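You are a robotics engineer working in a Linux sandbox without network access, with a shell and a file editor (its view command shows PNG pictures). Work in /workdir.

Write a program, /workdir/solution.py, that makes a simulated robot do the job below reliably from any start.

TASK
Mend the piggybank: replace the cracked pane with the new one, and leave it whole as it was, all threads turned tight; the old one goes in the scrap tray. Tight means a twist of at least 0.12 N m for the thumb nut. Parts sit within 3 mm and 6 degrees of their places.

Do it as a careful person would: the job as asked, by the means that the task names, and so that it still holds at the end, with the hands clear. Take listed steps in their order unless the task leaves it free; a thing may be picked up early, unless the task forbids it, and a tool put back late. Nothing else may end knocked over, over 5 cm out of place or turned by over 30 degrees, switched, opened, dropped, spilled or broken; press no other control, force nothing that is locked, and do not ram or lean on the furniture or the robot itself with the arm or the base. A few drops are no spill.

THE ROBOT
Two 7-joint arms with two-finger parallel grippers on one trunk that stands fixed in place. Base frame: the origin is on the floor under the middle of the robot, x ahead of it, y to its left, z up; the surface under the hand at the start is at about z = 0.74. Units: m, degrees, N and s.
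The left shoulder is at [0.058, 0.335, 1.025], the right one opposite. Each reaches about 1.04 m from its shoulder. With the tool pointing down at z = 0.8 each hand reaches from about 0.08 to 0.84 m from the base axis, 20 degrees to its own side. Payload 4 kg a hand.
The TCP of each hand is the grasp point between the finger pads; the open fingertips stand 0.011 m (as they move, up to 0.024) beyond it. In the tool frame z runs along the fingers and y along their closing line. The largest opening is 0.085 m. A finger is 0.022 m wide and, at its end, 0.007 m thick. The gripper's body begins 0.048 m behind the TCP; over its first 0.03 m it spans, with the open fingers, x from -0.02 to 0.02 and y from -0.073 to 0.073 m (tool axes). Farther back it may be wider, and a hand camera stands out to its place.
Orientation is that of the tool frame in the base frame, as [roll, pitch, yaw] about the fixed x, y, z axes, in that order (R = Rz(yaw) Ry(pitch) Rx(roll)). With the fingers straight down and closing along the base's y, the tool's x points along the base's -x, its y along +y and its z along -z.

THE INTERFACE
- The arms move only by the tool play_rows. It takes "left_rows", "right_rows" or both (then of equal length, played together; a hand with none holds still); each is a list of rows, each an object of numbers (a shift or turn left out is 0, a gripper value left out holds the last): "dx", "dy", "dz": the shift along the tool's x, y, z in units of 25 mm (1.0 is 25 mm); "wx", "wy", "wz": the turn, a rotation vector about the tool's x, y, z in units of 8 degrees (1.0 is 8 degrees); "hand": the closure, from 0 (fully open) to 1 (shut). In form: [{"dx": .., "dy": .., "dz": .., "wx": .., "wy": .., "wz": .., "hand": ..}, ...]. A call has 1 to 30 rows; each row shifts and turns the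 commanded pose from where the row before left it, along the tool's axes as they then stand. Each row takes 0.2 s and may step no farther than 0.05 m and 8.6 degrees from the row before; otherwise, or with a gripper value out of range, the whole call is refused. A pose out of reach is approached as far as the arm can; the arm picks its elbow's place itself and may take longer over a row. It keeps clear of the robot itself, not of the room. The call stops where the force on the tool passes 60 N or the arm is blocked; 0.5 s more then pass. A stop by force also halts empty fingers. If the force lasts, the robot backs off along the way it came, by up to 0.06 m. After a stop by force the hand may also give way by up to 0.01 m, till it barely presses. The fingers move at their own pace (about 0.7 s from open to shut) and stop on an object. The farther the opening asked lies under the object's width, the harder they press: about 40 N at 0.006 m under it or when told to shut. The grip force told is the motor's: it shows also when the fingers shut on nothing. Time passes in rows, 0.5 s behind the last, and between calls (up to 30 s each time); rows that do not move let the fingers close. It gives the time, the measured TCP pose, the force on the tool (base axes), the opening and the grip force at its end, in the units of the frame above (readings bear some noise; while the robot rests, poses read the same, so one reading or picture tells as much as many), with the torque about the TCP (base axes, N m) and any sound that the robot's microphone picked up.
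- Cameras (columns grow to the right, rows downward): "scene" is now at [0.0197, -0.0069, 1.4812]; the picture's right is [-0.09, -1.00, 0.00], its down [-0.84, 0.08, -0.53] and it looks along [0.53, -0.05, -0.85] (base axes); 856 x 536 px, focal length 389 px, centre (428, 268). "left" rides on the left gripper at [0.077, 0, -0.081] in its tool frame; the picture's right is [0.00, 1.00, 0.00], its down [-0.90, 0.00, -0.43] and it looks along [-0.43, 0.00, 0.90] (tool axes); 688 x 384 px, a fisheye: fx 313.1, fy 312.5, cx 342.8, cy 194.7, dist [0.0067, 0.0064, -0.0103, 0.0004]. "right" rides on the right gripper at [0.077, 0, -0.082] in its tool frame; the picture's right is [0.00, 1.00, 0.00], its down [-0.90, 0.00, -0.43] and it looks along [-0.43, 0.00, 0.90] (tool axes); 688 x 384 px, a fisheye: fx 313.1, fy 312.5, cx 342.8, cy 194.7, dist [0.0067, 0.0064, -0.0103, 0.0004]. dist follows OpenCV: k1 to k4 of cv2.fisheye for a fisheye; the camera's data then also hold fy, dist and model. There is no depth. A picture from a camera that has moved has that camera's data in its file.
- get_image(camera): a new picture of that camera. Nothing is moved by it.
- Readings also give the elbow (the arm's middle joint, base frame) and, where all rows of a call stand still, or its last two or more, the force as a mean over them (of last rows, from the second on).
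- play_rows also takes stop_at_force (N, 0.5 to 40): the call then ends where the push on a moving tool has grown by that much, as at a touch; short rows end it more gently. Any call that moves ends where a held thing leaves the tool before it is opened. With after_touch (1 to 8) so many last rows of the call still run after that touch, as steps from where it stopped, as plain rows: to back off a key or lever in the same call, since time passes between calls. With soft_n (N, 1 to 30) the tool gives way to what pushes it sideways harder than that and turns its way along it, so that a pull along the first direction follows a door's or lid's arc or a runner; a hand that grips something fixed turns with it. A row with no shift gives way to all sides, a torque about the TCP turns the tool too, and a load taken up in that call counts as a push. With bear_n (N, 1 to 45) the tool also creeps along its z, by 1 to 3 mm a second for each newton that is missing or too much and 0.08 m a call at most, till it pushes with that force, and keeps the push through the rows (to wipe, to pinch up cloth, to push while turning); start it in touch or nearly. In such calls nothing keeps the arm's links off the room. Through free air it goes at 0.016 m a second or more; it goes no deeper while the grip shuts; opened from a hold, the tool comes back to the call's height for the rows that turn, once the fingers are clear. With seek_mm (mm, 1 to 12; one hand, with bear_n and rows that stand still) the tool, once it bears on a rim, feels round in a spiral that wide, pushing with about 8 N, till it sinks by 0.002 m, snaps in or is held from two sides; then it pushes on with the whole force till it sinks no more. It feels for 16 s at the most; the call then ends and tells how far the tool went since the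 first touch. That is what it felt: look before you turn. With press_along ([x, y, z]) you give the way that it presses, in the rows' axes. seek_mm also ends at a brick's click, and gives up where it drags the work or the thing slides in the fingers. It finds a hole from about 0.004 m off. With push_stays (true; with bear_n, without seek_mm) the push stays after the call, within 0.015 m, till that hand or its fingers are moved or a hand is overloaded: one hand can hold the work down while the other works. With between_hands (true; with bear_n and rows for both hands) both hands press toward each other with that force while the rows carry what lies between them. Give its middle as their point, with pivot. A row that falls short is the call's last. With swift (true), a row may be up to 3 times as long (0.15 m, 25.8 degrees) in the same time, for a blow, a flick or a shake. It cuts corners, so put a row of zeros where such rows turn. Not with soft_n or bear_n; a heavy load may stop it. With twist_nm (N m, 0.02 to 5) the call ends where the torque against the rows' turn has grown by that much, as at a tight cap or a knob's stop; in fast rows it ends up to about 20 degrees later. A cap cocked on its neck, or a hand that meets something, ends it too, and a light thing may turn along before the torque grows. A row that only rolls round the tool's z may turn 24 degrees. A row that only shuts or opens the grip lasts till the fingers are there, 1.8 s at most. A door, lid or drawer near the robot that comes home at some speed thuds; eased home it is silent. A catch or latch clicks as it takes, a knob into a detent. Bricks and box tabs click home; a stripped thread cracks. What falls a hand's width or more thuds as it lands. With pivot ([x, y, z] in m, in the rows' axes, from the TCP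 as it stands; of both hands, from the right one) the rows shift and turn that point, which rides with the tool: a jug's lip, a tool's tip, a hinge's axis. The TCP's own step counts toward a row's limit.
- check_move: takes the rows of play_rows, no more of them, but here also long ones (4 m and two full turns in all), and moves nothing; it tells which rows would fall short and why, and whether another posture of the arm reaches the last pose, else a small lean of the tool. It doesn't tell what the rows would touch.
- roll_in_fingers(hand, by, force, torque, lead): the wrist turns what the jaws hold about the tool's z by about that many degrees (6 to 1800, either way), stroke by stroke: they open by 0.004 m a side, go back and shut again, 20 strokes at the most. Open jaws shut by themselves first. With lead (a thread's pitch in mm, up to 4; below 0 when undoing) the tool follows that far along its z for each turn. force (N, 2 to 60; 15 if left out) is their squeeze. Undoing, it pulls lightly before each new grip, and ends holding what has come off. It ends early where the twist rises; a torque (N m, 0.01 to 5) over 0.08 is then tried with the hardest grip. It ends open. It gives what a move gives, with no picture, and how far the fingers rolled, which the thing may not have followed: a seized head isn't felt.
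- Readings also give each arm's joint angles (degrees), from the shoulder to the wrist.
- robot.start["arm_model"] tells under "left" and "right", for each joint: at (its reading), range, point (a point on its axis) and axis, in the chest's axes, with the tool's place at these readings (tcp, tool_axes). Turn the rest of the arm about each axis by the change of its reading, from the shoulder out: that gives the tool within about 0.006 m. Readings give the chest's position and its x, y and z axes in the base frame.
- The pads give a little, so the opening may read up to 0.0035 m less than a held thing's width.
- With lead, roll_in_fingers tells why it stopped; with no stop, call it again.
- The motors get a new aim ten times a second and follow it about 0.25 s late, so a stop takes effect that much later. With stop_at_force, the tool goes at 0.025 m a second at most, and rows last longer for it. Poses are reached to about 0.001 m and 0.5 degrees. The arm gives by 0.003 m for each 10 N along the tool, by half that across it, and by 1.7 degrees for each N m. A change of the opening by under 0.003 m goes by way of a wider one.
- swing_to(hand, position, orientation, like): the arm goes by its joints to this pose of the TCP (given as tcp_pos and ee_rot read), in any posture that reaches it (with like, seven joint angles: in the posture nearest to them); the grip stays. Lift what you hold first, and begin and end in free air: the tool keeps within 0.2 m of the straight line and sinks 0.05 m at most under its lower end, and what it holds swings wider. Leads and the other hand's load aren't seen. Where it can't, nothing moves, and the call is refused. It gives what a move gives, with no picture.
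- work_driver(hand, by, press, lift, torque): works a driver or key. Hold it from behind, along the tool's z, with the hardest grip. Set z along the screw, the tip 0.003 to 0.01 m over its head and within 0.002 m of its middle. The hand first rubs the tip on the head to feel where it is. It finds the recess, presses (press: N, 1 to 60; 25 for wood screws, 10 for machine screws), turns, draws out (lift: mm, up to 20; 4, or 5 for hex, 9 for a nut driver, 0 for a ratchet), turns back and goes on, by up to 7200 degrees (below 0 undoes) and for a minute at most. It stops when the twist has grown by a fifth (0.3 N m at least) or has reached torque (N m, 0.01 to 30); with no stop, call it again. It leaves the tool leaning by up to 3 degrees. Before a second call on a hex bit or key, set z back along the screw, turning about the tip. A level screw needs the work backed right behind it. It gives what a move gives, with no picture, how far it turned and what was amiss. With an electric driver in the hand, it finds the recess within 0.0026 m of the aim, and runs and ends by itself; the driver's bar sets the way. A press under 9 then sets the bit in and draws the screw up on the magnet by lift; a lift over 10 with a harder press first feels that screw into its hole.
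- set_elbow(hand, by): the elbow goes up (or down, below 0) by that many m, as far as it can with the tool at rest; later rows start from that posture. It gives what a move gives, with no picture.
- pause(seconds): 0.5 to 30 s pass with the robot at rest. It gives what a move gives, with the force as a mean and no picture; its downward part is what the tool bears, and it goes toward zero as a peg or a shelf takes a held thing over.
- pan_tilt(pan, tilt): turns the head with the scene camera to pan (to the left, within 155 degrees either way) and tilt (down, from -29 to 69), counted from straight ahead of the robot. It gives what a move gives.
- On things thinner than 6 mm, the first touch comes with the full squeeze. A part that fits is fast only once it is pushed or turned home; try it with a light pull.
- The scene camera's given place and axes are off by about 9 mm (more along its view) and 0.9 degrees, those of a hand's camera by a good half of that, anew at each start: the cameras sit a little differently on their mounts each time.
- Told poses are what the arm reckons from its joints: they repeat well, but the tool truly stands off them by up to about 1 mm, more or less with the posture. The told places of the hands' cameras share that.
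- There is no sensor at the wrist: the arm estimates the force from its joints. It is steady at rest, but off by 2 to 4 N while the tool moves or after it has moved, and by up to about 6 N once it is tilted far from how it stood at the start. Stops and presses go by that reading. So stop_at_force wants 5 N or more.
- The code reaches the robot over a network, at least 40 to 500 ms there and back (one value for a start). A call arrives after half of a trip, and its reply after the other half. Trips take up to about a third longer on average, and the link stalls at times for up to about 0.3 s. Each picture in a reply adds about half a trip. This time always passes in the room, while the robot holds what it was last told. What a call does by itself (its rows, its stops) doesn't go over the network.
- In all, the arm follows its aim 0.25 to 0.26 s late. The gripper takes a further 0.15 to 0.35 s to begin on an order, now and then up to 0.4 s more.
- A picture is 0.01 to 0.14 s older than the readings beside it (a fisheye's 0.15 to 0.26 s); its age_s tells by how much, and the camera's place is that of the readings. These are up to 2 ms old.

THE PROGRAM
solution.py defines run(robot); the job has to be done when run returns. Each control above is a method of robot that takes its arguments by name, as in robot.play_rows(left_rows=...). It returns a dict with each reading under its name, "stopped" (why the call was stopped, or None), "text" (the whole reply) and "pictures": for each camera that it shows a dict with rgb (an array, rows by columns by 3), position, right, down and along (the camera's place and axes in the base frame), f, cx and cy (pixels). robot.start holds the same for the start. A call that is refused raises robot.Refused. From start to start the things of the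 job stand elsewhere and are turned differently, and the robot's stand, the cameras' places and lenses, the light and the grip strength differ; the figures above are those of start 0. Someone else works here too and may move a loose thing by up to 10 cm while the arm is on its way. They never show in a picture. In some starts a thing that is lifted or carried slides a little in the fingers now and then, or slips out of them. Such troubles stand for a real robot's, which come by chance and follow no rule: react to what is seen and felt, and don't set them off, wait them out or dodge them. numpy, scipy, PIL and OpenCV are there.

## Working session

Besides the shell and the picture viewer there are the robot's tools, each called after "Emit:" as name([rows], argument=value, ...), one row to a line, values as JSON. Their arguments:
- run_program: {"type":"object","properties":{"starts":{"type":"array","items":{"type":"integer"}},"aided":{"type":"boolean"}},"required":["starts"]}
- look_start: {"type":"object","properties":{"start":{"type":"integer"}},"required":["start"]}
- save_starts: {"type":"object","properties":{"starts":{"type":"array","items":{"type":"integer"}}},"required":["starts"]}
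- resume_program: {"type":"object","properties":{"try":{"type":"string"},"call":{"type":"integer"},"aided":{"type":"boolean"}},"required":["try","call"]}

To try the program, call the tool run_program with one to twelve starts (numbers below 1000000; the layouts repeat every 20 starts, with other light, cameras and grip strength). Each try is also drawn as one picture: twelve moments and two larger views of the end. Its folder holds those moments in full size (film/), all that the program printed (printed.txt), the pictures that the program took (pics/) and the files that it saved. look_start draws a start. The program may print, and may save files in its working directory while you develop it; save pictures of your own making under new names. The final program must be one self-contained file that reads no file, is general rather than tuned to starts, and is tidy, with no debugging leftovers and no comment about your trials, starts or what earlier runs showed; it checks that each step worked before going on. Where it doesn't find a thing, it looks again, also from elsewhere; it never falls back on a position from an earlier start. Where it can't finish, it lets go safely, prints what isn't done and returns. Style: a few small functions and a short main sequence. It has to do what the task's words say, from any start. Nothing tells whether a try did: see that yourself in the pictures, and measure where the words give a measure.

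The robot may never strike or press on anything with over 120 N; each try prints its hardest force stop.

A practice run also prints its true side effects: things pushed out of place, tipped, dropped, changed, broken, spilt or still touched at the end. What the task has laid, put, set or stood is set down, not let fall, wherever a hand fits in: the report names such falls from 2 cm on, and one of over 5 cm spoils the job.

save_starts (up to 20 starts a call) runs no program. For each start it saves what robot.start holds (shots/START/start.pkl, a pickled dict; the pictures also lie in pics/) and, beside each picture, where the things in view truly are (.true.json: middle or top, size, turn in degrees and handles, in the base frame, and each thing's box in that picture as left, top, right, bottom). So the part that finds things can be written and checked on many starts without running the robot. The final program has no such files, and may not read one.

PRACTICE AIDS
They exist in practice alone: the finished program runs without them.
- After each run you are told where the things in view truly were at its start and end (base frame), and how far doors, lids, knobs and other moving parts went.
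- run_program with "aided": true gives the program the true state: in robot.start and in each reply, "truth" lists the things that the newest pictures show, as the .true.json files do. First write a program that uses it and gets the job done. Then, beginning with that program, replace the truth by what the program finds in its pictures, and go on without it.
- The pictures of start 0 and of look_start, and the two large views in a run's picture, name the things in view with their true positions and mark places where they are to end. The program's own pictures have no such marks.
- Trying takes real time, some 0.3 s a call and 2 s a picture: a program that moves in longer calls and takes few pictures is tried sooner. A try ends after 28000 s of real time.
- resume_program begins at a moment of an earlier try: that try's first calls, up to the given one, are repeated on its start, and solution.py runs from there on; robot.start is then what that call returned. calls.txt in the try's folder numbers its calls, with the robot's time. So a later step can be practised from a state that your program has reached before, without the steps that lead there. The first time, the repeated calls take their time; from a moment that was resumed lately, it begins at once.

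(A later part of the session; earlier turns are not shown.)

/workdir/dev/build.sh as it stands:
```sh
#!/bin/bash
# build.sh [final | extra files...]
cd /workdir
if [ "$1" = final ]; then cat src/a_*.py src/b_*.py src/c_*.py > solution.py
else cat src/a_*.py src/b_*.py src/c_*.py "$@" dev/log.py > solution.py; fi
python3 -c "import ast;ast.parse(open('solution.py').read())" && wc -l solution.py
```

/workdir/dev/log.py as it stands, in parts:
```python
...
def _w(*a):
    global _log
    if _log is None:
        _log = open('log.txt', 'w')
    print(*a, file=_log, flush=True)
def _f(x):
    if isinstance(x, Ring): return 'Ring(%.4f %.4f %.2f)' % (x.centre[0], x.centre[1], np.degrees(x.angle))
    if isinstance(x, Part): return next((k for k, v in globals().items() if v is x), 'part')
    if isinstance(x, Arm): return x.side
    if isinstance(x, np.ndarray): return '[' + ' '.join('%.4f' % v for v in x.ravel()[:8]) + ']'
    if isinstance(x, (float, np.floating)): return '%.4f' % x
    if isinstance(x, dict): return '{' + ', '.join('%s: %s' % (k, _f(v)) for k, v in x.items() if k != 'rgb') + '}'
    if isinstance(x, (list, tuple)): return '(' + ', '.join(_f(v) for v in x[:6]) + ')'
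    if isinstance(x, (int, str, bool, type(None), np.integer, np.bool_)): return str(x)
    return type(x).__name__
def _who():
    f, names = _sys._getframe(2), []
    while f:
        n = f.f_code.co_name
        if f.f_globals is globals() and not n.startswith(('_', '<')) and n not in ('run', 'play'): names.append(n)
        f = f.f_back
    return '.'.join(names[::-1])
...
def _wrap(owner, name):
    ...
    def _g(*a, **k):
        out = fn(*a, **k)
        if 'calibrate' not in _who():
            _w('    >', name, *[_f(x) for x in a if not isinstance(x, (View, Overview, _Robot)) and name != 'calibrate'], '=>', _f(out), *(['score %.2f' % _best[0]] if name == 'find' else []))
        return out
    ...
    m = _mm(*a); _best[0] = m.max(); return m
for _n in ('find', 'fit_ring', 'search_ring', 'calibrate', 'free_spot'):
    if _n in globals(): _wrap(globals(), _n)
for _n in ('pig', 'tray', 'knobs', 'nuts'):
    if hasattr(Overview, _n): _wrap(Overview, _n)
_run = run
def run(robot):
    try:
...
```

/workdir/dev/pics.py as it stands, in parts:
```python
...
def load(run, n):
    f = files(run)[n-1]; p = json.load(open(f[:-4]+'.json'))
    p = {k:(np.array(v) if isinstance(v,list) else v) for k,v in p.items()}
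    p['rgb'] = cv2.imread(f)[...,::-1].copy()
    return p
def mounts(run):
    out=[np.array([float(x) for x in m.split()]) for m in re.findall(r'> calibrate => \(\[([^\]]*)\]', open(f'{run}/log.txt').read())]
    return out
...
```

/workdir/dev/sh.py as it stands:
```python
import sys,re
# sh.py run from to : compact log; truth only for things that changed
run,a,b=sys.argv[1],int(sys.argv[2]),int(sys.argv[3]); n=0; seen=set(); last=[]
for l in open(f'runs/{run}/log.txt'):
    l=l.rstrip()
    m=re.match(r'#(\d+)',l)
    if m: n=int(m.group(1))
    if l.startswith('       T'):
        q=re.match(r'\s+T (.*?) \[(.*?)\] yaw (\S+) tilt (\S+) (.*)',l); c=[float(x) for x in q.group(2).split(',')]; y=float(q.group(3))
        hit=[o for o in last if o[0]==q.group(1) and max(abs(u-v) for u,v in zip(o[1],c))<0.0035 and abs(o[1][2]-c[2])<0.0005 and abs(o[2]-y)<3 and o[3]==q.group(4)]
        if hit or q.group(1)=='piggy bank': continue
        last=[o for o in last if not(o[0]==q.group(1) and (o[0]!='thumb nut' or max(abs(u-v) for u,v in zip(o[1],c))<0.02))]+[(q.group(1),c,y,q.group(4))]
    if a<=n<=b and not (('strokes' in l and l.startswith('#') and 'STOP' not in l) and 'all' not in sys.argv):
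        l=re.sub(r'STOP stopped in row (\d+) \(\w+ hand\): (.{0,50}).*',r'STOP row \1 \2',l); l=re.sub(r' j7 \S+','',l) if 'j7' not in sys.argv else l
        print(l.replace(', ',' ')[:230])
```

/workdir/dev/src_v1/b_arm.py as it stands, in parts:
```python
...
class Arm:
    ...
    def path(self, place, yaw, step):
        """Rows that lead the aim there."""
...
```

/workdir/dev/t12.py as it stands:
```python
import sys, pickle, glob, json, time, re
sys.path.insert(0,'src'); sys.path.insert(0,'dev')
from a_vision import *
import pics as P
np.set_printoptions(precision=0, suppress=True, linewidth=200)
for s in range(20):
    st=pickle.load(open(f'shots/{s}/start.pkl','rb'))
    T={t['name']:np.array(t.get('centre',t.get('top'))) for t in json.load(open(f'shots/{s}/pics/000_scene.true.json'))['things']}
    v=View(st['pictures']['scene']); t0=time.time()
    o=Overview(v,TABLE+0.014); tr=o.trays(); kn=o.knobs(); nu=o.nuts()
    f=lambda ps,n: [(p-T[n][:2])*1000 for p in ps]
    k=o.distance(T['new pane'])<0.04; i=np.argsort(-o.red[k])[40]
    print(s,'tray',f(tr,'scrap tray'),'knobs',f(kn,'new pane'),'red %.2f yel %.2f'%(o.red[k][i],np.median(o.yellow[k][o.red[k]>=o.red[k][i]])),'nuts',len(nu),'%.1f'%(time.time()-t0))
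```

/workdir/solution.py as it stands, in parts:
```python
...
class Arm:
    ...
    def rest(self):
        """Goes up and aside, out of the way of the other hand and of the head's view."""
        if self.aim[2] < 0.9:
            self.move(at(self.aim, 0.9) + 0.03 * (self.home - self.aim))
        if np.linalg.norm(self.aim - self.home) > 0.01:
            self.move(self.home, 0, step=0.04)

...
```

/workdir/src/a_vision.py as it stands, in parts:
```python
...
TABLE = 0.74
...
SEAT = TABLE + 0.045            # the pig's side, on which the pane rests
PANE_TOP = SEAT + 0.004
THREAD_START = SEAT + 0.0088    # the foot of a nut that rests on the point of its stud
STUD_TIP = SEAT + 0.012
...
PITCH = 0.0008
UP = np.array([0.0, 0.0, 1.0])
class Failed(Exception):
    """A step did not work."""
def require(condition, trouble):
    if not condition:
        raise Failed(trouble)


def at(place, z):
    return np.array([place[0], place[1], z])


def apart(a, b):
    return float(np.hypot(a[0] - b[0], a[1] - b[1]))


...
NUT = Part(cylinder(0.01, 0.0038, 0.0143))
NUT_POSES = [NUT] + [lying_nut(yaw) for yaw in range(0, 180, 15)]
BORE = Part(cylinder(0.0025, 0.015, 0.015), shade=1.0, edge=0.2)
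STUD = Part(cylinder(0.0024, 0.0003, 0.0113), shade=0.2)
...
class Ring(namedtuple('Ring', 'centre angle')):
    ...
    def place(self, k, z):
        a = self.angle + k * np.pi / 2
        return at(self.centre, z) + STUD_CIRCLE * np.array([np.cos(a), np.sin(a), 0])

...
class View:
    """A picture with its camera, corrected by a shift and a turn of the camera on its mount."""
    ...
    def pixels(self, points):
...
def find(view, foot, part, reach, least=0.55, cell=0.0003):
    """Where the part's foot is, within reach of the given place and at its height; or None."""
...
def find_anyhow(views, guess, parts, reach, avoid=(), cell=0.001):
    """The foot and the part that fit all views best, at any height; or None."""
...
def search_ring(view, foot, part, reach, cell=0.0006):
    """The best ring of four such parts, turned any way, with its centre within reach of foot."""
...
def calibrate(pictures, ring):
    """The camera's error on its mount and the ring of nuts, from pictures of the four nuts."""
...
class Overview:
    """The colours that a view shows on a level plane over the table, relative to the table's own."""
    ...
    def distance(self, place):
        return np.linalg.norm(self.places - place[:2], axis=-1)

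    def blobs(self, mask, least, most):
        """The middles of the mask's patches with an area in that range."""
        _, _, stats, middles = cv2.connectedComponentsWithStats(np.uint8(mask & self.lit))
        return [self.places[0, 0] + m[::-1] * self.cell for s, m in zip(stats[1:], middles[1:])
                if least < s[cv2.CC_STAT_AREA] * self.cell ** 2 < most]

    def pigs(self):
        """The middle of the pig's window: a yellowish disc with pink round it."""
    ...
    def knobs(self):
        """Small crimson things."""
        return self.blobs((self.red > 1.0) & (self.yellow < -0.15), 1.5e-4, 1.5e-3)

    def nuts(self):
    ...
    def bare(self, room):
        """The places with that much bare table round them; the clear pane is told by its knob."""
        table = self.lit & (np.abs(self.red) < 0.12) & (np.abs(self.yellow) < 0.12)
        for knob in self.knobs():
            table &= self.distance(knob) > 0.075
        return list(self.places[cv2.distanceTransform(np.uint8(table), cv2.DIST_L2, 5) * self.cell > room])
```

```bash
cd /workdir && python3 dev/sh.py 009_start19 280 300 | cut -c1-220; echo; python3 dev/sh.py 009_start7 182 200 | cut -c1-220; ls runs/009_start7 runs/009_start7/film; tail -5 runs/009_start7/printed.txt
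```

```text
#280 refit.lift.move   t=920.7 r [0.5884 -0.0892 0.8501] [-179.9 0.0 31.2] F [0.7 -0.7 -0.4] Tz 0.01 gap 0.0288 0.1
#281 refit.look PIC 071 right
#282 refit.move   t=925.6 r [0.3729 -0.0118 0.85] [-179.9 0.0 -179.7] F [1.2 -0.9 0.6] Tz -0.06 gap 0.0356 0.0
#283 refit.lift.move   t=926.8 r [0.3722 -0.012 0.8103] [-179.9 0.0 -179.8] F [1.2 -1.4 1.2] Tz -0.04 gap 0.0356 0.0
#284 refit.look PIC 072 right
    > find [0.3733 -0.0110 0.7400] NUT 0.0200 => [0.3731 -0.0103 0.7400] score 0.92
#285 refit.move   t=927.9 r [0.3729 -0.0107 0.7994] [-179.9 0.0 -179.7] F [-0.4 -1.3 -0.7] Tz -0.12 gap 0.0356 0.1
#286 refit.move   t=929.3 r [0.373 -0.0102 0.7676] [-179.9 0.0 -179.8] F [0.0 -0.4 0.0] Tz -0.02 gap 0.0356 0.1
#287 refit.grip   t=930.5 r [0.3731 -0.0102 0.7678] [-179.9 0.0 -179.8] F [0.35 -0.78 0.34] Tz -0.03 gap 0.0184 40.0
#288 refit.lift.move   t=932.5 r [0.3728 -0.0113 0.8509] [-179.9 0.0 -179.8] F [1.8 -1.7 -2.5] Tz -0.09 gap 0.0 32.0 STOP row 6 the held thing left the tool; the commanded pose i
#289 refit.lift.move   t=933.5 r [0.3728 -0.0101 0.8499] [-179.9 0.0 -179.8] F [1.1 -2.4 -1.0] Tz -0.06 gap 0.0 32.4
#290 refit.move   t=935.2 r [0.5107 -0.0108 0.8503] [179.8 0.0 -165.1] F [-0.4 -1.0 0.6] Tz 0.0 gap 0.0 32.2
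#291 refit.look PIC 073 right
       T thumb nut [0.367 0.02 0.747] yaw 96.0 tilt 180 [0.74 0.755]
    > find [0.5107 -0.0108 0.8228] NUT 0.0060 => None score 0.31
    > find [0.5109 -0.0111 0.7850] STUD 0.0080 => [0.5123 -0.0120 0.7850] score 0.85
#292 refit.move   t=936.8 r [0.5123 -0.0124 0.8282] [179.9 0.1 -165.1] F [1.3 -0.4 -1.2] Tz 0.06 gap 0.0 31.8
#293 refit.look PIC 074 right
#294 refit.touch  {'stop_at_force': 6} t=938.9 r [0.5124 -0.0123 0.8209] [179.9 0.0 -165.1] F [-1.0 -1.4 1.4] Tz -0.01 gap 0.0 32.1 STOP row 6 the force on the tool changed by as much as was as
#295 refit.look PIC 075 right
#296 refit  {'bear_n': 4} t=944.9 r [0.5128 -0.0123 0.8209] [179.8 -0.2 14.8] F [1.1 0.2 4.7] Tz -0.13 gap 0.0 29.5
#297 refit.look PIC 076 right
#298 refit.grip   t=946.8 r [0.5127 -0.0124 0.8208] [179.8 -0.1 14.7] F [0.3 1.14 -0.24] Tz -0.14 gap 0.028 0.1
#299 refit   t=950.4 r [0.5128 -0.0115 0.819] [-179.8 0.2 -164.9] F [0.3 -1.4 0.5] Tz -0.02 gap 0.028 0.0
#300 refit.look PIC 077 right

#182 fit_pane.rest.move   t=589.8 l [0.4211 0.4202 1.0507] [179.8 0.1 -179.9] F [-1.6 0.8 -0.3] Tz -0.21 gap 0.0365 0.1
#183 refit.move   t=593.6 r [0.4397 -0.051 0.8498] [-180.0 0.0 179.9] F [1.1 1.9 0.7] Tz 0.1 gap 0.0365 0.0
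#184 refit.lift.move   t=594.7 r [0.4397 -0.0519 0.8098] [-180.0 0.0 179.9] F [1.6 1.0 -0.6] Tz 0.27 gap 0.0365 0.0
#185 refit.look PIC 041 right
    > find [0.4403 -0.0510 0.7400] NUT 0.0200 => [0.4410 -0.0523 0.7400] score 0.92
#186 refit.move   t=595.8 r [0.4409 -0.0526 0.8003] [-180.0 0.0 179.9] F [2.1 1.0 1.3] Tz 0.19 gap 0.0365 0.1
#187 refit.move   t=597.2 r [0.4406 -0.0524 0.7675] [-180.0 0.0 179.9] F [1.2 1.3 0.6] Tz 0.33 gap 0.0365 0.2
#188 refit.grip   t=598.4 r [0.4406 -0.0524 0.7676] [-180.0 0.0 179.9] F [0.67 0.87 0.92] Tz 0.44 gap 0.0184 38.8
#189 refit.lift.move   t=600.1 r [0.4415 -0.0526 0.8498] [-180.0 0.0 179.9] F [1.8 1.2 0.3] Tz 0.08 gap 0.0 27.6
#190 refit.move   t=600.9 r [0.4416 -0.0528 0.8497] [-180.0 0.0 179.9] F [1.6 -0.6 2.7] Tz 0.06 gap 0.0 27.7 STOP row 1 the held thing left the tool; the commanded pose i
#191 refit.move   t=603.0 r [0.6384 -0.013 0.8488] [-180.0 -0.2 -165.2] F [1.6 0.7 1.2] Tz 0.08 gap 0.0 27.5
#192 refit.look PIC 042 right
       T thumb nut [0.382 -0.043 0.749] yaw -176.0 tilt 90 [0.736 0.762]
    > find [0.6384 -0.0130 0.8213] NUT 0.0060 => [0.6440 -0.0077 0.8213] score 0.31
    > find [0.6386 -0.0130 0.7850] STUD 0.0080 => [0.6386 -0.0131 0.7850] score 0.87
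#193 refit.move   t=604.5 r [0.6327 -0.0187 0.8287] [180.0 -0.1 -165.3] F [0.1 1.4 2.4] Tz 0.4 gap 0.0 27.3
#194 refit.look PIC 043 right
#195 refit.touch  {'stop_at_force': 6} t=606.9 r [0.6325 -0.0183 0.821] [180.0 -0.1 -165.2] F [0.4 0.4 2.4] Tz 0.3 gap 0.0 27.6 STOP row 8 the force on the tool changed by as much as was as
#196 refit.look PIC 044 right
#198 refit.look PIC 045 right
#200 refit.look PIC 046 right
runs/009_start7:
calls.txt
film
film.png
log.txt
pics
printed.txt
solution.py

runs/009_start7/film:
00_0s.png
01_37s.png
02_69s.png
03_116s.png
04_169s.png
05_270s.png
06_352s.png
07_515s.png
08_662s.png
09_970s.png
10_1083s.png
11_1241s.png
```

```bash
cd /workdir && grep -n "PIC" runs/009_start19/log.txt | sed -n '70,100p' | cut -c1-80 | tr '\n' ';'; python3 - <<'E'
import sys; sys.path.insert(0,'src'); sys.path.insert(0,'dev')
from a_vision import *
import pics as P
ims=[]
for run,n,p in (('009_start19',72,(0.3731,-0.0103,0.75)),('009_start19',73,(0.367,0.02,0.75)),('009_start19',74,(0.367,0.02,0.75)),('009_start7',42,(0.382,-0.043,0.75)),('009_start0',41,(0.389,0,0.75)),('009_start0',12,(0.51,-0.0375,0.8))):
    pic=P.load('runs/'+run,n); v=View(pic); u,w=v.pixels(np.array(p)); u,w=int(u),int(w); print(u,w)
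    im=cv2.copyMakeBorder(pic['rgb'],60,60,60,60,0)[w+20:w+100,u+20:u+100]
    if im.shape[:2]!=(80,80): im=np.zeros((80,80,3),np.uint8)
    ims.append(cv2.resize(im,None,fx=4,fy=4,interpolation=cv2.INTER_CUBIC))
cv2.imwrite('view/m.png',np.vstack([np.hstack(ims[:3]),np.hstack(ims[3:])])[...,::-1])
E
```

```text
916:#279 refit.look PIC 070 right;926:#281 refit.look PIC 071 right;937:#284 refit.look PIC 072 right;953:#291 refit.look PIC 073 right;965:#293 refit.look PIC 074 right;975:#295 refit.look PIC 075 right;985:#297 refit.look PIC 076 right;996:#300 refit.look PIC 077 right;1006:#302 refit.look PIC 078 right;1016:#304 refit.look PIC 079 right;1027:#307 refit.look PIC 080 right;1040:#309 refit.look PIC 081 right;1050:#311 refit.look PIC 082 right;344 212
456 -25
473 -35
401 -179
343 213
342 218
```

View /workdir/view/m.png

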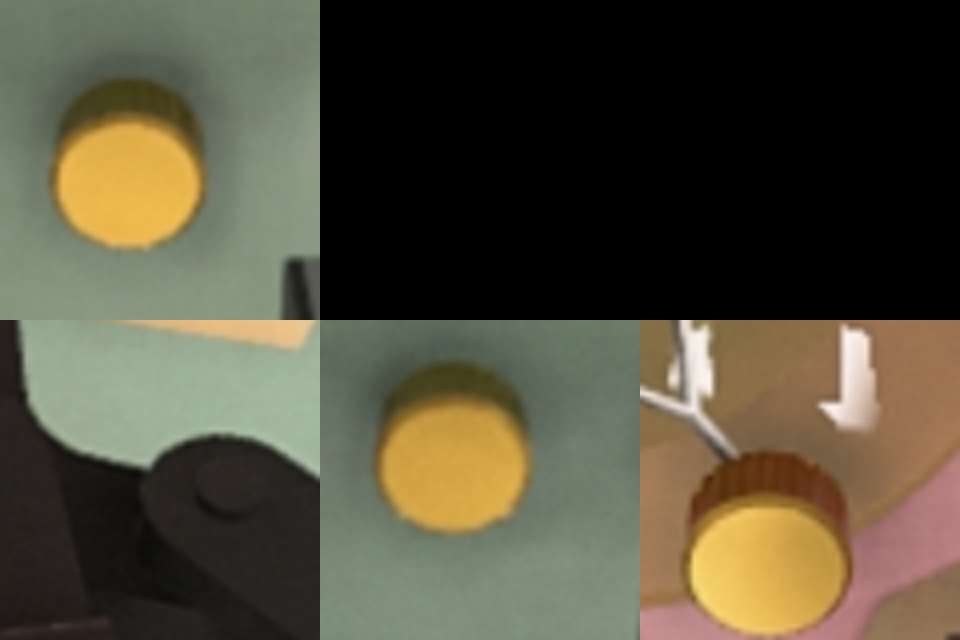

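```bash
cd /workdir && sed -n '/^class Overview/,$p' dev/src_v1/a_vision.py; python3 - <<'E'
import json
for s in range(20):
    T={}
    for t in json.load(open(f'shots/{s}/pics/000_scene.true.json'))['things']: T.setdefault(t['name'],t.get('centre',t.get('top')))
    print(s, 'pig',T['cracked pane'][:2],'new',T['new pane'][:2],'tray',T['scrap tray'][:2])
E
```

```text
class Overview:
    """The colours that a view shows on a level plane over the table, relative to the table's own."""

    def __init__(self, view, centre, reach, cell=0.002):
        cells = round(reach / cell)
        rgb = cv2.GaussianBlur(view.plan(centre, cells, cell), (0, 0), 0.7)
        self.places, self.cell = centre[:2] + grid(cells, cell), cell
        (red, yellow), light = np.moveaxis(-np.diff(np.log(rgb + 6)), -1, 0), rgb.max(-1)
        green = (red < -0.05) & (light > 60)
        if not green.any():
            green = light >= 0
        self.red, self.yellow = red - np.median(red[green]), yellow - np.median(yellow[green])
        self.lit = light > 0.45 * np.median(light[green])
        self.table = self.lit & (np.abs(self.red) < 0.12) & (np.abs(self.yellow) < 0.12)

    def blobs(self, mask, least, most):
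        """The middles of the mask's patches with an area in that range."""
        _, _, stats, middles = cv2.connectedComponentsWithStats(np.uint8(mask & self.lit))
        return [self.places[0, 0] + m[::-1] * self.cell for s, m in zip(stats[1:], middles[1:])
                if least < s[cv2.CC_STAT_AREA] * self.cell ** 2 < most]

    def share(self, mask, place, inner, outer):
        """The mask's share of an annulus round the place."""
        distance = np.linalg.norm(self.places - place[:2], axis=-1)
        return mask[(distance >= inner) & (distance < outer)].mean()

    def pig(self):
        """The middle of the pig's window: the nearest big pink thing, ringing a yellowish disc."""
        pink = (self.red > 0.35) & (self.red < 0.9) & (self.yellow < 0.05) & self.lit
        amber = (self.red > 0.2) & (self.yellow > 0.12) & self.lit
        distance = np.linalg.norm(grid(round(0.08 / self.cell), self.cell), axis=-1)
        cover = [cv2.filter2D(np.float32(mask), -1, np.float32(zone / zone.sum())) for mask, zone in
                 ((pink, (distance > 0.066) & (distance < 0.078)), (amber, distance < 0.062))]
        fit = cover[0] * cover[1]
        return self.places[np.unravel_index(fit.argmax(), fit.shape)] if fit.max() > 0.2 else None

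    def tray(self):
        """The middle of the red square, of which a part may be hidden."""
        vote = np.float32(np.where(self.red > 0.7, 1, -1) * self.lit)
        points, best = grid(round(0.85 * TRAY_SIDE / self.cell), self.cell), (0.4, None)
        for angle in np.radians(np.arange(0, 90, 4.0)):
            c, s = np.cos(angle), np.sin(angle)
            out = np.abs(points @ [[c, -s], [s, c]]).max(-1) - TRAY_SIDE / 2
            shape = np.float32(out < 0) - np.float32((out >= 0) & (out < 0.015))
            fit = cv2.filter2D(vote, -1, shape / np.abs(shape).sum(), borderType=cv2.BORDER_CONSTANT)
            if fit.max() > best[0]:
                best = fit.max(), self.places[np.unravel_index(fit.argmax(), fit.shape)]
        return best[1]

    def knobs(self):
        """Small crimson things that stand alone."""
        crimson = (self.red > 0.7) & (self.yellow < 0.05)
        return [p for p in self.blobs(crimson, 1.5e-4, 1.5e-3) if self.share(self.red > 0.6, p, 0.03, 0.05) < 0.15]

    def nuts(self):
        """Small brass things."""
        return self.blobs((self.red > 0.15) & (self.yellow > 0.5), 1.2e-4, 1e-3)
0 pig [0.55, 0.0] new [0.576, 0.256] tray [0.409, -0.257]
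1 pig [0.6, -0.05] new [0.418, 0.315] tray [0.447, -0.286]
2 pig [0.55, 0.0] new [0.524, 0.25] tray [0.448, -0.291]
3 pig [0.6, 0.0] new [0.577, 0.275] tray [0.604, -0.195]
4 pig [0.6, 0.1] new [0.628, 0.351] tray [0.619, -0.166]
5 pig [0.6, -0.1] new [0.516, 0.111] tray [0.58, -0.449]
6 pig [0.55, -0.05] new [0.452, 0.272] tray [0.456, -0.337]
7 pig [0.6, -0.05] new [0.621, 0.326] tray [0.465, -0.368]
8 pig [0.6, 0.05] new [0.571, 0.286] tray [0.585, -0.245]
9 pig [0.6, 0.05] new [0.471, 0.284] tray [0.537, -0.24]
10 pig [0.6, -0.05] new [0.532, 0.187] tray [0.62, -0.348]
11 pig [0.6, 0.0] new [0.521, 0.272] tray [0.524, -0.286]
12 pig [0.6, 0.05] new [0.561, 0.278] tray [0.62, -0.255]
13 pig [0.55, 0.0] new [0.309, 0.272] tray [0.453, -0.251]
14 pig [0.6, -0.05] new [0.525, 0.276] tray [0.481, -0.262]
15 pig [0.6, 0.05] new [0.616, 0.31] tray [0.547, -0.274]
16 pig [0.6, 0.05] new [0.476, 0.319] tray [0.639, -0.285]
17 pig [0.55, 0.0] new [0.5, 0.235] tray [0.47, -0.203]
18 pig [0.65, -0.05] new [0.561, 0.219] tray [0.549, -0.378]
19 pig [0.55, -0.05] new [0.565, 0.176] tray [0.481, -0.354]
```

```bash
cd /workdir && python3 - <<'E'
s=open('src/a_vision.py').read()
s=s.replace('''        """Small crimson things."""
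        return self.blobs((self.red > 1.0) & (self.yellow < -0.15), 1.5e-4, 1.5e-3)
''','''        """Small crimson things that stand alone."""
        return [p for p in self.blobs((self.red > 0.7) & (self.yellow < 0.05), 1.5e-4, 1.5e-3)
                if np.mean(self.red[abs(self.distance(p) - 0.04) < 0.01] > 0.6) < 0.15]
''')
open('src/a_vision.py','w').write(s)
E
cat > src/b_arm.py <<'E'


# ---------------------------------------------------------------- moving

CARRY = 0.85                    # height of the TCP at which what it holds clears the pig
NUT_GRIP, KNOB_GRIP = 0.0275, 0.033     # height of the TCP over the foot of the gripped part
AROUND, WIDE = 0.036, 0.085     # openings: to go round a nut or a knob, and to clear the camera's view
POSTURE = [-62, 53, -110, 94, 50, 103, 137]


def tool(yaw, lean=0):
    """Fingers down at that yaw; a lean turns them about their closing line, the camera upward."""
    return Rotation.from_euler('yxz', [lean, 180, 180 + yaw], degrees=True)


def fingers(gap):
    return {'hand': 1 - gap / WIDE}


class Arm:
    """One hand and its camera. The hand is placed by its TCP, its yaw and its lean."""

    def __init__(self, robot, side):
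        self.robot, self.side, self.outward = robot, side, 1 if side == 'left' else -1
        self.shoulder = np.array([0.058, 0.335 * self.outward])
        self.home = np.array([0.42, 0.42 * self.outward, 1.05])
        self.low_yaw, self.high_yaw = sorted((-15 * self.outward, 165 * self.outward))
        self.mount = np.zeros(6)    # the error of its camera
        self.studs = None           # the ring of studs, as this arm reckons places
        self.load = None            # the part that it holds
        self.let_go_at = None
        self.aim, self.aim_turn = np.zeros(3), tool(0)
        self.read(robot.start, 1)

    def read(self, reply, trust):
        """Takes a reply's readings. The aim, from which rows go on, is drawn that far toward them."""
        self.place, self.gap = np.array(reply[f'{self.side}_tcp_pos']), reply[f'{self.side}_finger_gap']
        self.turn = Rotation.from_euler('xyz', reply[f'{self.side}_ee_rot'], degrees=True)
        self.aim = self.aim + trust * (self.place - self.aim)
        self.aim_turn *= Rotation.from_rotvec(trust * (self.aim_turn.inv() * self.turn).as_rotvec())
        rough = self.outward * (125 - reply[f'{self.side}_joint angles'][6])
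        spin, _, self.lean = (tool(rough).inv() * self.aim_turn).as_euler('ZXY', degrees=True)
        self.yaw = rough - spin
        if self.load and self.gap < 0.008:
            self.load, self.let_go_at = None, self.place
            raise Failed(f'what the {self.side} hand held has slipped out of it')
        return reply

    def path(self, place, yaw, lean, step):
        """Rows that lead the aim there."""
        turn = np.hypot(yaw - self.yaw, lean - self.lean)
        count = int(max(np.linalg.norm(place - self.aim) / step, turn / 7.5)) + 1
        rows = []
        for *place, yaw, lean in np.linspace([*self.aim, self.yaw, self.lean], [*place, yaw, lean], count + 1)[1:]:
            shift = self.aim_turn.inv().apply(place - self.aim) / 0.025
            turn = (self.aim_turn.inv() * tool(yaw, lean)).as_rotvec(degrees=True) / 8
            rows.append(dict(zip(('dx', 'dy', 'dz', 'wx', 'wy', 'wz'), map(float, (*shift, *turn)))))
            self.aim, self.aim_turn = np.array(place), tool(yaw, lean)
        return rows

    def play(self, rows, trust=0.0, **how):
        """Plays the rows; tells why they were stopped, if they were."""
        for first in range(0, len(rows), 30):
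            reply = self.robot.play_rows(**{f'{self.side}_rows': rows[first:first + 30]}, **how)
            self.read(reply, 1 if reply['stopped'] else trust * (first + 30 >= len(rows)))
            if reply['stopped']:
                return reply['stopped']
        return None

    def move(self, place, yaw=None, lean=0, step=0.03, gap=None):
        """Goes there through free air."""
        yaw = self.yaw if yaw is None else yaw
        for _ in range(3):
            rows = self.path(place, yaw, lean, step) + [{}]
            rows[0].update({} if gap is None else fingers(gap))
            stopped = self.play(rows, trust=0.4)
            if not stopped and np.linalg.norm(self.place - place) < 0.003:
                return
            require(not stopped or 'left the tool' in stopped, f'the {self.side} arm was {stopped}')
        raise Failed(f'the {self.side} hand does not reach {np.round(place, 3)}')

    def lift(self, z=CARRY, step=0.02):
        if self.aim[2] < z - 0.002:
            self.move(at(self.aim, z), lean=self.lean, step=step)

    def hover(self, place, z=CARRY, yaw=None, gap=None):
        """Goes to that height over the place, by a way that passes over all things."""
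        if apart(place, self.aim) > 0.02:
            self.lift()
            self.move(at(place, max(z, CARRY)), yaw, gap=gap)
        if apart(place, self.aim) > 0.002 or abs(z - self.aim[2]) > 0.002 or abs((yaw or self.yaw) - self.yaw) > 2:
            self.move(at(place, z), yaw, gap=gap)

    def feel(self, place, step=0.002):
        """Goes slowly toward the place until something is in the way; tells whether it was."""
        return bool(self.play(self.path(place, self.yaw, self.lean, step), trust=0.4, stop_at_force=6))

    def grasp(self, part, place):
        """Goes down to the place, or nearly, and grips the part there."""
        if self.feel(place, step=0.005):
            self.move(self.aim + 0.003 * UP, lean=self.lean)
        require(self.place[2] < place[2] + 0.009, 'something is in the way of the fingers')
        self.play([fingers(0)])
        self.take(part)

    def take(self, part):
        require(0.012 < self.gap < 0.026, 'the fingers have not got hold of the part')
        self.load = part

    def release(self):
        self.load, self.let_go_at = None, self.place
        self.play([fingers(AROUND)])

    def roll(self, **how):
        return self.read(self.robot.roll_in_fingers(hand=self.side, force=40, **how), 1)

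    def look(self):
        return View(self.robot.get_image(camera=self.side)['pictures'][self.side], self.mount)

    def rest(self):
        """Goes up and aside, out of the way of the other hand and of the head's view."""
        self.lift(0.9)
        if np.linalg.norm(self.aim - self.home) > 0.01:
            self.move(self.home, 0, step=0.04)

    def limber(self):
        """Rests in the posture in which the wrist has room to turn."""
        self.rest()
        pose = {'position': self.aim.tolist(), 'orientation': [180, 0, 180]}
        self.read(self.robot.swing_to(hand=self.side, like=POSTURE, **pose), 1)
E
python3 - <<'E'
import numpy as np
from scipy.spatial.transform import Rotation
def tool(yaw, lean=0): return Rotation.from_euler('yxz', [lean, 180, 180 + yaw], degrees=True)
for yaw,lean,rough in ((30,0,10),(170,20,120),(-100,60,-20),(90,-30,200),(200,0,170)):
    spin,_,l=(tool(rough).inv()*tool(yaw,lean)).as_euler('ZXY',degrees=True); print(yaw,lean,rough-spin,l)
print(tool(90,60).as_matrix().round(2))
E
```

```text
30 0 30.000000000000004 3.1805546814635168e-15
170 20 170.0 20.000000000000007
-100 60 -100.0 59.99999999999999
90 -30 89.99999999999997 -29.999999999999996
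200 0 200.00000000000003 6.3611093629270335e-15
[[ 0.   -1.   -0.  ]
 [-0.5   0.   -0.87]
 [ 0.87  0.   -0.5 ]]
```

```bash
cd /workdir && python3 - <<'E'
s=open('src/b_arm.py').read()
a=s.index('    def hover('); b=s.index('    def roll(')
s=s[:a]+'''    def hover(self, place, z=CARRY, yaw=None, gap=None):
        """Goes to that height over the place, by a way that passes over all things."""
        if apart(place, self.aim) > 0.02:
            self.lift()
            if z < CARRY:
                self.move(at(place, CARRY), yaw, gap=gap)
        self.move(at(place, z), yaw, gap=gap)

    def feel(self, place, step=0.002):
        """Goes slowly toward the place until something is in the way; tells whether it was."""
        return bool(self.play(self.path(place, self.yaw, self.lean, step), trust=0.4, stop_at_force=6))

    def grasp(self, place):
        """Goes down to the place, or nearly, and grips what is there."""
        if self.feel(place, step=0.005):
            self.lift(self.aim[2] + 0.003)
        require(self.place[2] < place[2] + 0.009, 'something is in the way of the fingers')
        self.play([fingers(0)])
        self.take()

    def take(self):
        require(0.012 < self.gap < 0.026, 'the fingers have not got hold of the part')
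        self.taken_at = self.aim, self.yaw

    def release(self):
        self.taken_at, self.let_go_at = None, self.place
        self.play([fingers(AROUND)])

    def lower(self, place, yaw=None):
        """Lowers what the hand holds till it rests on something; tells how far over the place that is."""
        self.hover(place, min(place[2] + 0.035, CARRY), yaw)
        self.feel(place - 0.008 * UP)
        return self.place[2] - place[2]

'''+s[b:]
s=s.replace('''        self.load = None            # the part that it holds
        self.let_go_at = None
''','''        self.taken_at = None        # while it holds a part, the place and the yaw at which it took it
        self.let_go_at = None
''')
s=s.replace('''        if self.load and self.gap < 0.008:
            self.load, self.let_go_at = None, self.place''','''        if self.taken_at and self.gap < 0.008:
            self.taken_at, self.let_go_at = None, self.place''')
s=s.replace('''        self.lift(0.9)
        if np.linalg.norm''','''        if self.aim[2] < 0.9:
            self.lift()
            self.move(at(self.aim + 0.03 * (self.home - self.aim), 0.9))
        if np.linalg.norm''')
s=s.replace('''        self.shoulder = np.array([0.058, 0.335 * self.outward])
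''','')
open('src/b_arm.py','w').write(s)
E
cat > src/c_job.py <<'E'


# ---------------------------------------------------------------- the job

TORQUE = 0.2
HALF_TURNS = 11                 # so far a tight nut can be undone and still be on its thread


class Bench:
    """The robot's arms and eyes, and what is known of the nuts."""

    def __init__(self, robot):
        self.robot = robot
        self.arms = self.left, self.right = Arm(robot, 'left'), Arm(robot, 'right')
        self.fitted = dict.fromkeys(range(4), HALF_TURNS)   # for each stud with a nut, the half turns it is surely on
        self.parked = []                                    # where nuts stand upright on the table

    def hand_for(self, place):
        """The arm on that side, with the other one out of its way."""
        arm, other = self.arms if place[1] > 0 else self.arms[::-1]
        other.rest()
        return arm

    def nuts(self):
        return self.parked + [self.left.studs.place(k, PANE_TOP) for k in self.fitted]

    def views(self):
        """Views of the table for as long as they are asked for: from the head, then from the hands."""
        for pan, tilt in ((0, 58), (-20, 50), (20, 50)):
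            for arm in self.arms:
                arm.rest()
            self.robot.pan_tilt(pan=pan, tilt=tilt)
            yield View(self.robot.get_image(camera='scene')['pictures']['scene'])
        for place in ((0.64, 0.1), (0.45, 0.1), (0.45, 0.35), (0.64, 0.35), (0.64, -0.1), (0.45, -0.1), (0.55, -0.35)):
            arm = self.hand_for(place)
            arm.hover(place, 0.94, 0, WIDE)
            yield arm.look()

    def sightings(self, finder, z, near):
        """The places within reach where the finder sees something, in each view the nearest first."""
        for view in self.views():
            places = [p for p in finder(Overview(view, z)) if 0.2 < p[0] < 0.8 and abs(p[1]) < 0.6]
            yield from sorted(places, key=lambda p: apart(p, near))
        raise Failed(f'the search for {finder.__name__} found none')


def survey(bench):
    """Finds the pig. Each hand looks at the four nuts from several sides, which sets its camera right."""
    for arm in bench.arms:
        arm.limber()
    pig, ring = next(bench.sightings(Overview.pigs, SEAT, (0.6, 0))), None
    for arm in bench.arms:
        nearer = np.array([-0.02, 0.02 * arm.outward])
        arm.move(at(pig + 2 * nearer, 0.94), 0, step=0.04, gap=WIDE)
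        pictures = [arm.look().picture]
        ring = ring or search_ring(View(pictures[0]), at(pig, PANE_TOP), NUT, 0.045)
        for yaw, shift in ((-20, (0.02, 0)), (35, (0, -0.02)), (90, (-0.02, 0)), (145, (0, 0.02))):
            arm.move(at(ring.centre + nearer + shift, 0.87), yaw * arm.outward)
            pictures.append(arm.look().picture)
        arm.mount, ring = calibrate(pictures, ring)
        arm.studs = ring
        arm.rest()


def locate(arm, guess, parts, reach, avoid=()):
    """The foot and the pose of a part that may lie anyhow near the guess, from two sides; or None."""
    views = []
    for side in (1, -1):
        arm.hover(guess[:2] + [-0.015, 0.04 * side], 0.87, 0, WIDE)
        views.append(arm.look())
    return find_anyhow(views, guess, parts, reach, avoid)


def bare_place(arm, near, room, z):
    """The nearest place with that much bare table round it, as seen from that height."""
    arm.hover(near + [0.03, 0], z, 0)
    places = Overview(arm.look(), TABLE).bare(room)
    require(places, 'there is no room on the table')
    return min(places, key=lambda p: apart(p, near))


def strokes(arm, count):
    """Half turns of the nut between the fingers, following its thread; below 0 they undo it."""
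    way = np.sign(count)
    roll, back = [{'wz': way * 22.5 / 14}], [{'wz': -way * 22.5 / 14}]
    follow = [{**roll[0], 'dz': way * PITCH / 2 / 0.025}]
    for _ in range(abs(count)):
        stopped = arm.play([fingers(0)] + roll * 7 + follow + roll * 6 + [fingers(0.028)] + back * 14)
        require(not stopped, f'turning a nut was {stopped}')
        arm.aim = arm.aim - way * PITCH / 2 * UP


def undo(arm, half_turns):
    """Turns the nut between the fingers off its stud and holds it."""
    strokes(arm, -half_turns)
    for _ in range(5):
        stopped = arm.roll(by=-1800, lead=-PITCH * 1000)['stopped']
        if stopped:
            break
    require('come off' in str(stopped), 'a nut has not come off')
    arm.take()


def tighten(arm):
    """Turns the nut that rests on its stud all the way down, and tight."""
    strokes(arm, HALF_TURNS)
    reply = arm.roll(by=720, lead=PITCH * 1000, torque=TORQUE)
    require('torque asked for' in str(reply['stopped']) and reply['fingers rolled'] > 90, 'a nut has not run down tight')


def stand(bench, arm, place):
    """Stands the nut in the hand on the table and notes where."""
    require(arm.lower(at(place, TABLE + NUT_GRIP)) < 0.009, 'something lies where a nut was to stand')
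    arm.release()
    arm.lift(TABLE + 0.07)
    nut = find(arm.look(), at(place, TABLE), NUT, 0.008, least=0.7)
    bench.parked += [] if nut is None else [nut]


def take_off_nut(bench, k):
    if k not in bench.fitted:
        return
    arm = bench.hand_for(bench.left.studs.place(k, SEAT))
    arm.hover(arm.studs.place(k, SEAT), yaw=arm.low_yaw, gap=AROUND)
    view = arm.look()
    nut = find(view, arm.studs.place(k, PANE_TOP), NUT, 0.008)
    if nut is None:
        require(find(view, arm.studs.place(k, SEAT), STUD, 0.008) is not None, 'neither nut nor stud is seen')
        del bench.fitted[k]
        return
    half_turns, bench.fitted[k] = bench.fitted[k], 0
    arm.hover(nut)
    require(not arm.feel(nut + NUT_GRIP * UP, step=0.005), 'something is in the way of the fingers')
    undo(arm, half_turns)
    stand(bench, arm, bare_place(arm, arm.studs.centre - [0.16, 0], 0.03, CARRY))
    del bench.fitted[k]


def tip_over(arm, foot, yaw):
    """Turns a nut on the table by a quarter turn about the fingers' closing line."""
    def over(z, lean):
        return at(foot, TABLE + z) - tool(yaw, lean).apply(0.0205 * UP)

    arm.hover(foot, yaw=yaw, gap=AROUND)
    arm.move(over(0.05, -30), lean=-30)
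    arm.grasp(over(0.01, -30))
    arm.move(over(0.04, -30), lean=-30)
    arm.move(over(0.04, 60), lean=60)
    arm.feel(over(0.002, 60))
    arm.release()
    arm.move(over(0.06, 60), lean=60)
    arm.move(at(foot, CARRY))


def held_nut(arm, view):
    """Where the nut's foot is in the hand, in the tool's axes."""
    nut = find(view, arm.place - NUT_GRIP * UP, NUT, 0.006, least=0.45)
    require(nut is not None, 'the nut is not seen in the fingers')
    return arm.turn.inv().apply(nut - arm.place)
E
cat > dev/e5.py <<'E'


# experiment: tipping and torque
def run(robot):
    b = Bench(robot)
    survey(b)
    variant = int(abs(robot.start['left_tcp_pos'][0]) * 1e4) % 2
    k = 1 if b.left.studs.centre[1] > -0.02 else 2
    arm = b.hand_for(b.left.studs.place(k, SEAT))
    _w('arm', arm.side, 'k', k)
    # torque curve on another nut that is tight from the start
    take_off_nut(b, k)
    nut = b.parked.pop()
    spot = bare_place(arm, arm.studs.centre - [0.22, 0], 0.06, 0.91)
    arm.hover(nut, TABLE + 0.07, 0, AROUND)
    arm.grasp(nut + NUT_GRIP * UP)
    arm.lower(at(spot, TABLE + NUT_GRIP), 90 * arm.outward)
    arm.release()
    foot, yaw = at(spot, TABLE), 90 * arm.outward
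    for n in range(4):
        tip_over(arm, foot, yaw)
        foot, part = locate(arm, foot, NUT_POSES, 0.03, b.nuts())
        _w('LOC', foot, part.yaw)
        arm.hover(foot, TABLE + 0.07, 0, AROUND)
        v = arm.look()
        find(v, at(foot, TABLE), NUT, 0.008); find(v, at(foot, TABLE), BORE, 0.008)
        if part.yaw is not None:
            yaw = (part.yaw - 90 * arm.outward + 90) % 180 - 90 + 90 * arm.outward
        if n == 1:
            for a in b.arms: a.rest()
            robot.get_image(camera='scene')
    nut = find(v, at(foot, TABLE), NUT, 0.008)
    arm.hover(nut, TABLE + 0.07)
    arm.grasp(nut + NUT_GRIP * UP)
    grip = held_nut(arm, arm.look())
    arm.hover(arm.studs.place(k, SEAT), yaw=arm.high_yaw)
    view = arm.look()
    _w('GRIP', grip, held_nut(arm, view))
    stud = find(view, arm.studs.place(k, SEAT), STUD, 0.008)
    over = stud - arm.turn.apply(grip)
    for off in ((0.003, 0), (0, 0.003), (-0.002, 0), (0, -0.002), (0.0012, 0), (0, 0)):
        arm.move(at(over[:2] + off, STUD_TIP + NUT_GRIP + 0.004), step=0.01)
        arm.look()
        arm.feel(at(over[:2] + off, SEAT + NUT_GRIP))
        _w('OFF', off, 'foot', arm.place[2] - NUT_GRIP)
        find(arm.look(), at(stud, THREAD_START), NUT, 0.006)
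        if off != (0, 0): arm.lift(STUD_TIP + NUT_GRIP + 0.004)
    arm.taken_at = None
    strokes(arm, HALF_TURNS)
    for tq in (0.1, 0.12, 0.2, 0.2, 0.3, 0.5, 0.8, 1.3):
        arm.move(arm.aim, arm.high_yaw - 20)
        r = arm.roll(by=360, lead=0.8, torque=tq)
        _w('KEYS', [x for x in r if not x.startswith(('left', 'right'))])
        arm.look()
    arm.lift()
    arm.rest()
E
python3 - <<'E'
s=open('/workdir/dev/log.py').read()
s=s.replace("('find', 'fit_ring', 'search_ring', 'calibrate', 'free_spot')","('find', 'find_ring', 'search_ring', 'calibrate', 'bare_place', 'find_anyhow', 'held_nut')")
s=s.replace("('pig', 'tray', 'knobs', 'nuts')","('pigs', 'trays', 'knobs', 'nuts')")
s=s.replace("if isinstance(x, Part): return next((k for k, v in globals().items() if v is x), 'part')","if isinstance(x, Part): return next((k for k, v in globals().items() if v is x), 'part%s' % x.yaw)")
s=s.replace("_run = run\n","""_F = Failed
class Failed(_F):
    def __init__(s, t):
        _F.__init__(s, t); _w('!! FAILED', _who(), t)
_run = run
""")
s=s.replace("if 'calibrate' not in _who():","if 'calibrate' not in _who() and not _who().endswith('.bare'):")
open('/workdir/dev/log.py','w').write(s)
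E
cat > dev/t13.py <<'E'
import sys, time, re
sys.path.insert(0,'src'); sys.path.insert(0,'dev')
from a_vision import *
import pics as P
np.set_printoptions(precision=4, suppress=True, linewidth=200)
for run in ('009_start0','009_start4','009_start7','009_start19'):
    r='runs/'+run; old=P.mounts(r); ring=None
    pig=Overview(View(P.load(r,1)),SEAT).pigs()[0]
    for i,ns in enumerate(((2,3,4,5,6),(7,8,9,10,11))):
        t=time.time(); pics=[P.load(r,n) for n in ns]
        ring=ring or search_ring(View(pics[0]),at(pig,PANE_TOP),NUT,0.045)
        m,ring=calibrate(pics,ring); print(run,m-old[i],ring.centre,np.degrees(ring.angle).round(2),round(time.time()-t,1))
E
python3 dev/t13.py; python3 dev/t12.py | cut -c1-150; dev/build.sh dev/e5.py
```

```text
009_start0 [ 0.     -0.     -0.0001  0.     -0.0002  0.    ] [ 0.5511 -0.0015] 45.21 0.6
009_start0 [ 0.     -0.     -0.      0.      0.0001  0.0001] [0.5488 0.0005] 44.62 0.5
009_start4 [-0.     -0.     -0.     -0.0001 -0.0002 -0.0001] [0.5996 0.1012] 45.03 0.6
009_start4 [-0.      0.     -0.     -0.0002  0.0003 -0.0002] [0.6006 0.0991] 44.26 0.5
009_start7 [ 0.     -0.     -0.     -0.      0.0001 -0.0002] [ 0.6005 -0.0487] 45.24 0.6
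009_start7 [-0.      0.     -0.0001 -0.0001  0.0001 -0.0002] [ 0.6003 -0.051 ] 44.74 0.5
009_start19 [ 0.     -0.     -0.     -0.0001 -0.     -0.0002] [ 0.5506 -0.0506] 45.17 0.5
009_start19 [ 0.      0.0001 -0.     -0.0001  0.0001 -0.0007] [ 0.5493 -0.049 ] 45.39 0.5
0 tray [array([ 22., -14.])] knobs [array([ 19., -19.])] red 0.80 yel -0.25 nuts 3 0.3
1 tray [array([ 8., -9.])] knobs [array([-5., -0.])] red 0.78 yel -0.26 nuts 3 0.3
2 tray [array([16.,  1.])] knobs [array([9., 3.])] red 0.84 yel -0.26 nuts 4 0.3
3 tray [array([ 1., 17.])] knobs [array([-8., 11.])] red 0.82 yel -0.26 nuts 4 0.3
4 tray [array([-7.,  3.])] knobs [array([-17., -15.])] red 0.84 yel -0.25 nuts 4 0.3
5 tray [array([28.,  5.])] knobs [array([15.,  1.])] red 0.79 yel -0.26 nuts 2 0.3
6 tray [array([-7.,  7.])] knobs [array([-3., 15.])] red 0.82 yel -0.26 nuts 4 0.3
7 tray [array([-12.,  17.])] knobs [array([-19.,   4.])] red 0.78 yel -0.23 nuts 3 0.3
8 tray [array([10., 15.])] knobs [array([12., 21.])] red 0.81 yel -0.25 nuts 4 0.3
9 tray [array([-16.,  -6.])] knobs [array([-21.,  -2.])] red 0.80 yel -0.26 nuts 4 0.3
10 tray [array([ 14., -12.])] knobs [array([6., 7.])] red 0.84 yel -0.27 nuts 5 0.3
11 tray [array([17.,  3.])] knobs [array([8., 5.])] red 0.81 yel -0.25 nuts 4 0.3
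12 tray [array([-14., -17.])] knobs [array([-16., -21.])] red 0.78 yel -0.25 nuts 4 0.3
13 tray [array([-19., -16.])] knobs [array([-20., -23.])] red 0.75 yel -0.24 nuts 4 0.3
14 tray [array([ 15., -11.])] knobs [array([14.,  1.])] red 0.83 yel -0.26 nuts 4 0.3
15 tray [array([-1.,  3.])] knobs [array([-0., -4.])] red 0.86 yel -0.26 nuts 4 0.3
16 tray [array([28.,  0.])] knobs [array([25.,  9.])] red 0.82 yel -0.26 nuts 4 0.3
17 tray [array([-6.,  5.])] knobs [array([-15.,   5.])] red 0.78 yel -0.25 nuts 4 0.3
18 tray [array([ 8., -4.])] knobs [array([ 3., -3.])] red 0.80 yel -0.25 nuts 4 0.3
19 tray [array([21.,  0.])] knobs [array([9., 5.])] red 0.75 yel -0.22 nuts 3 0.3
714 solution.py
```

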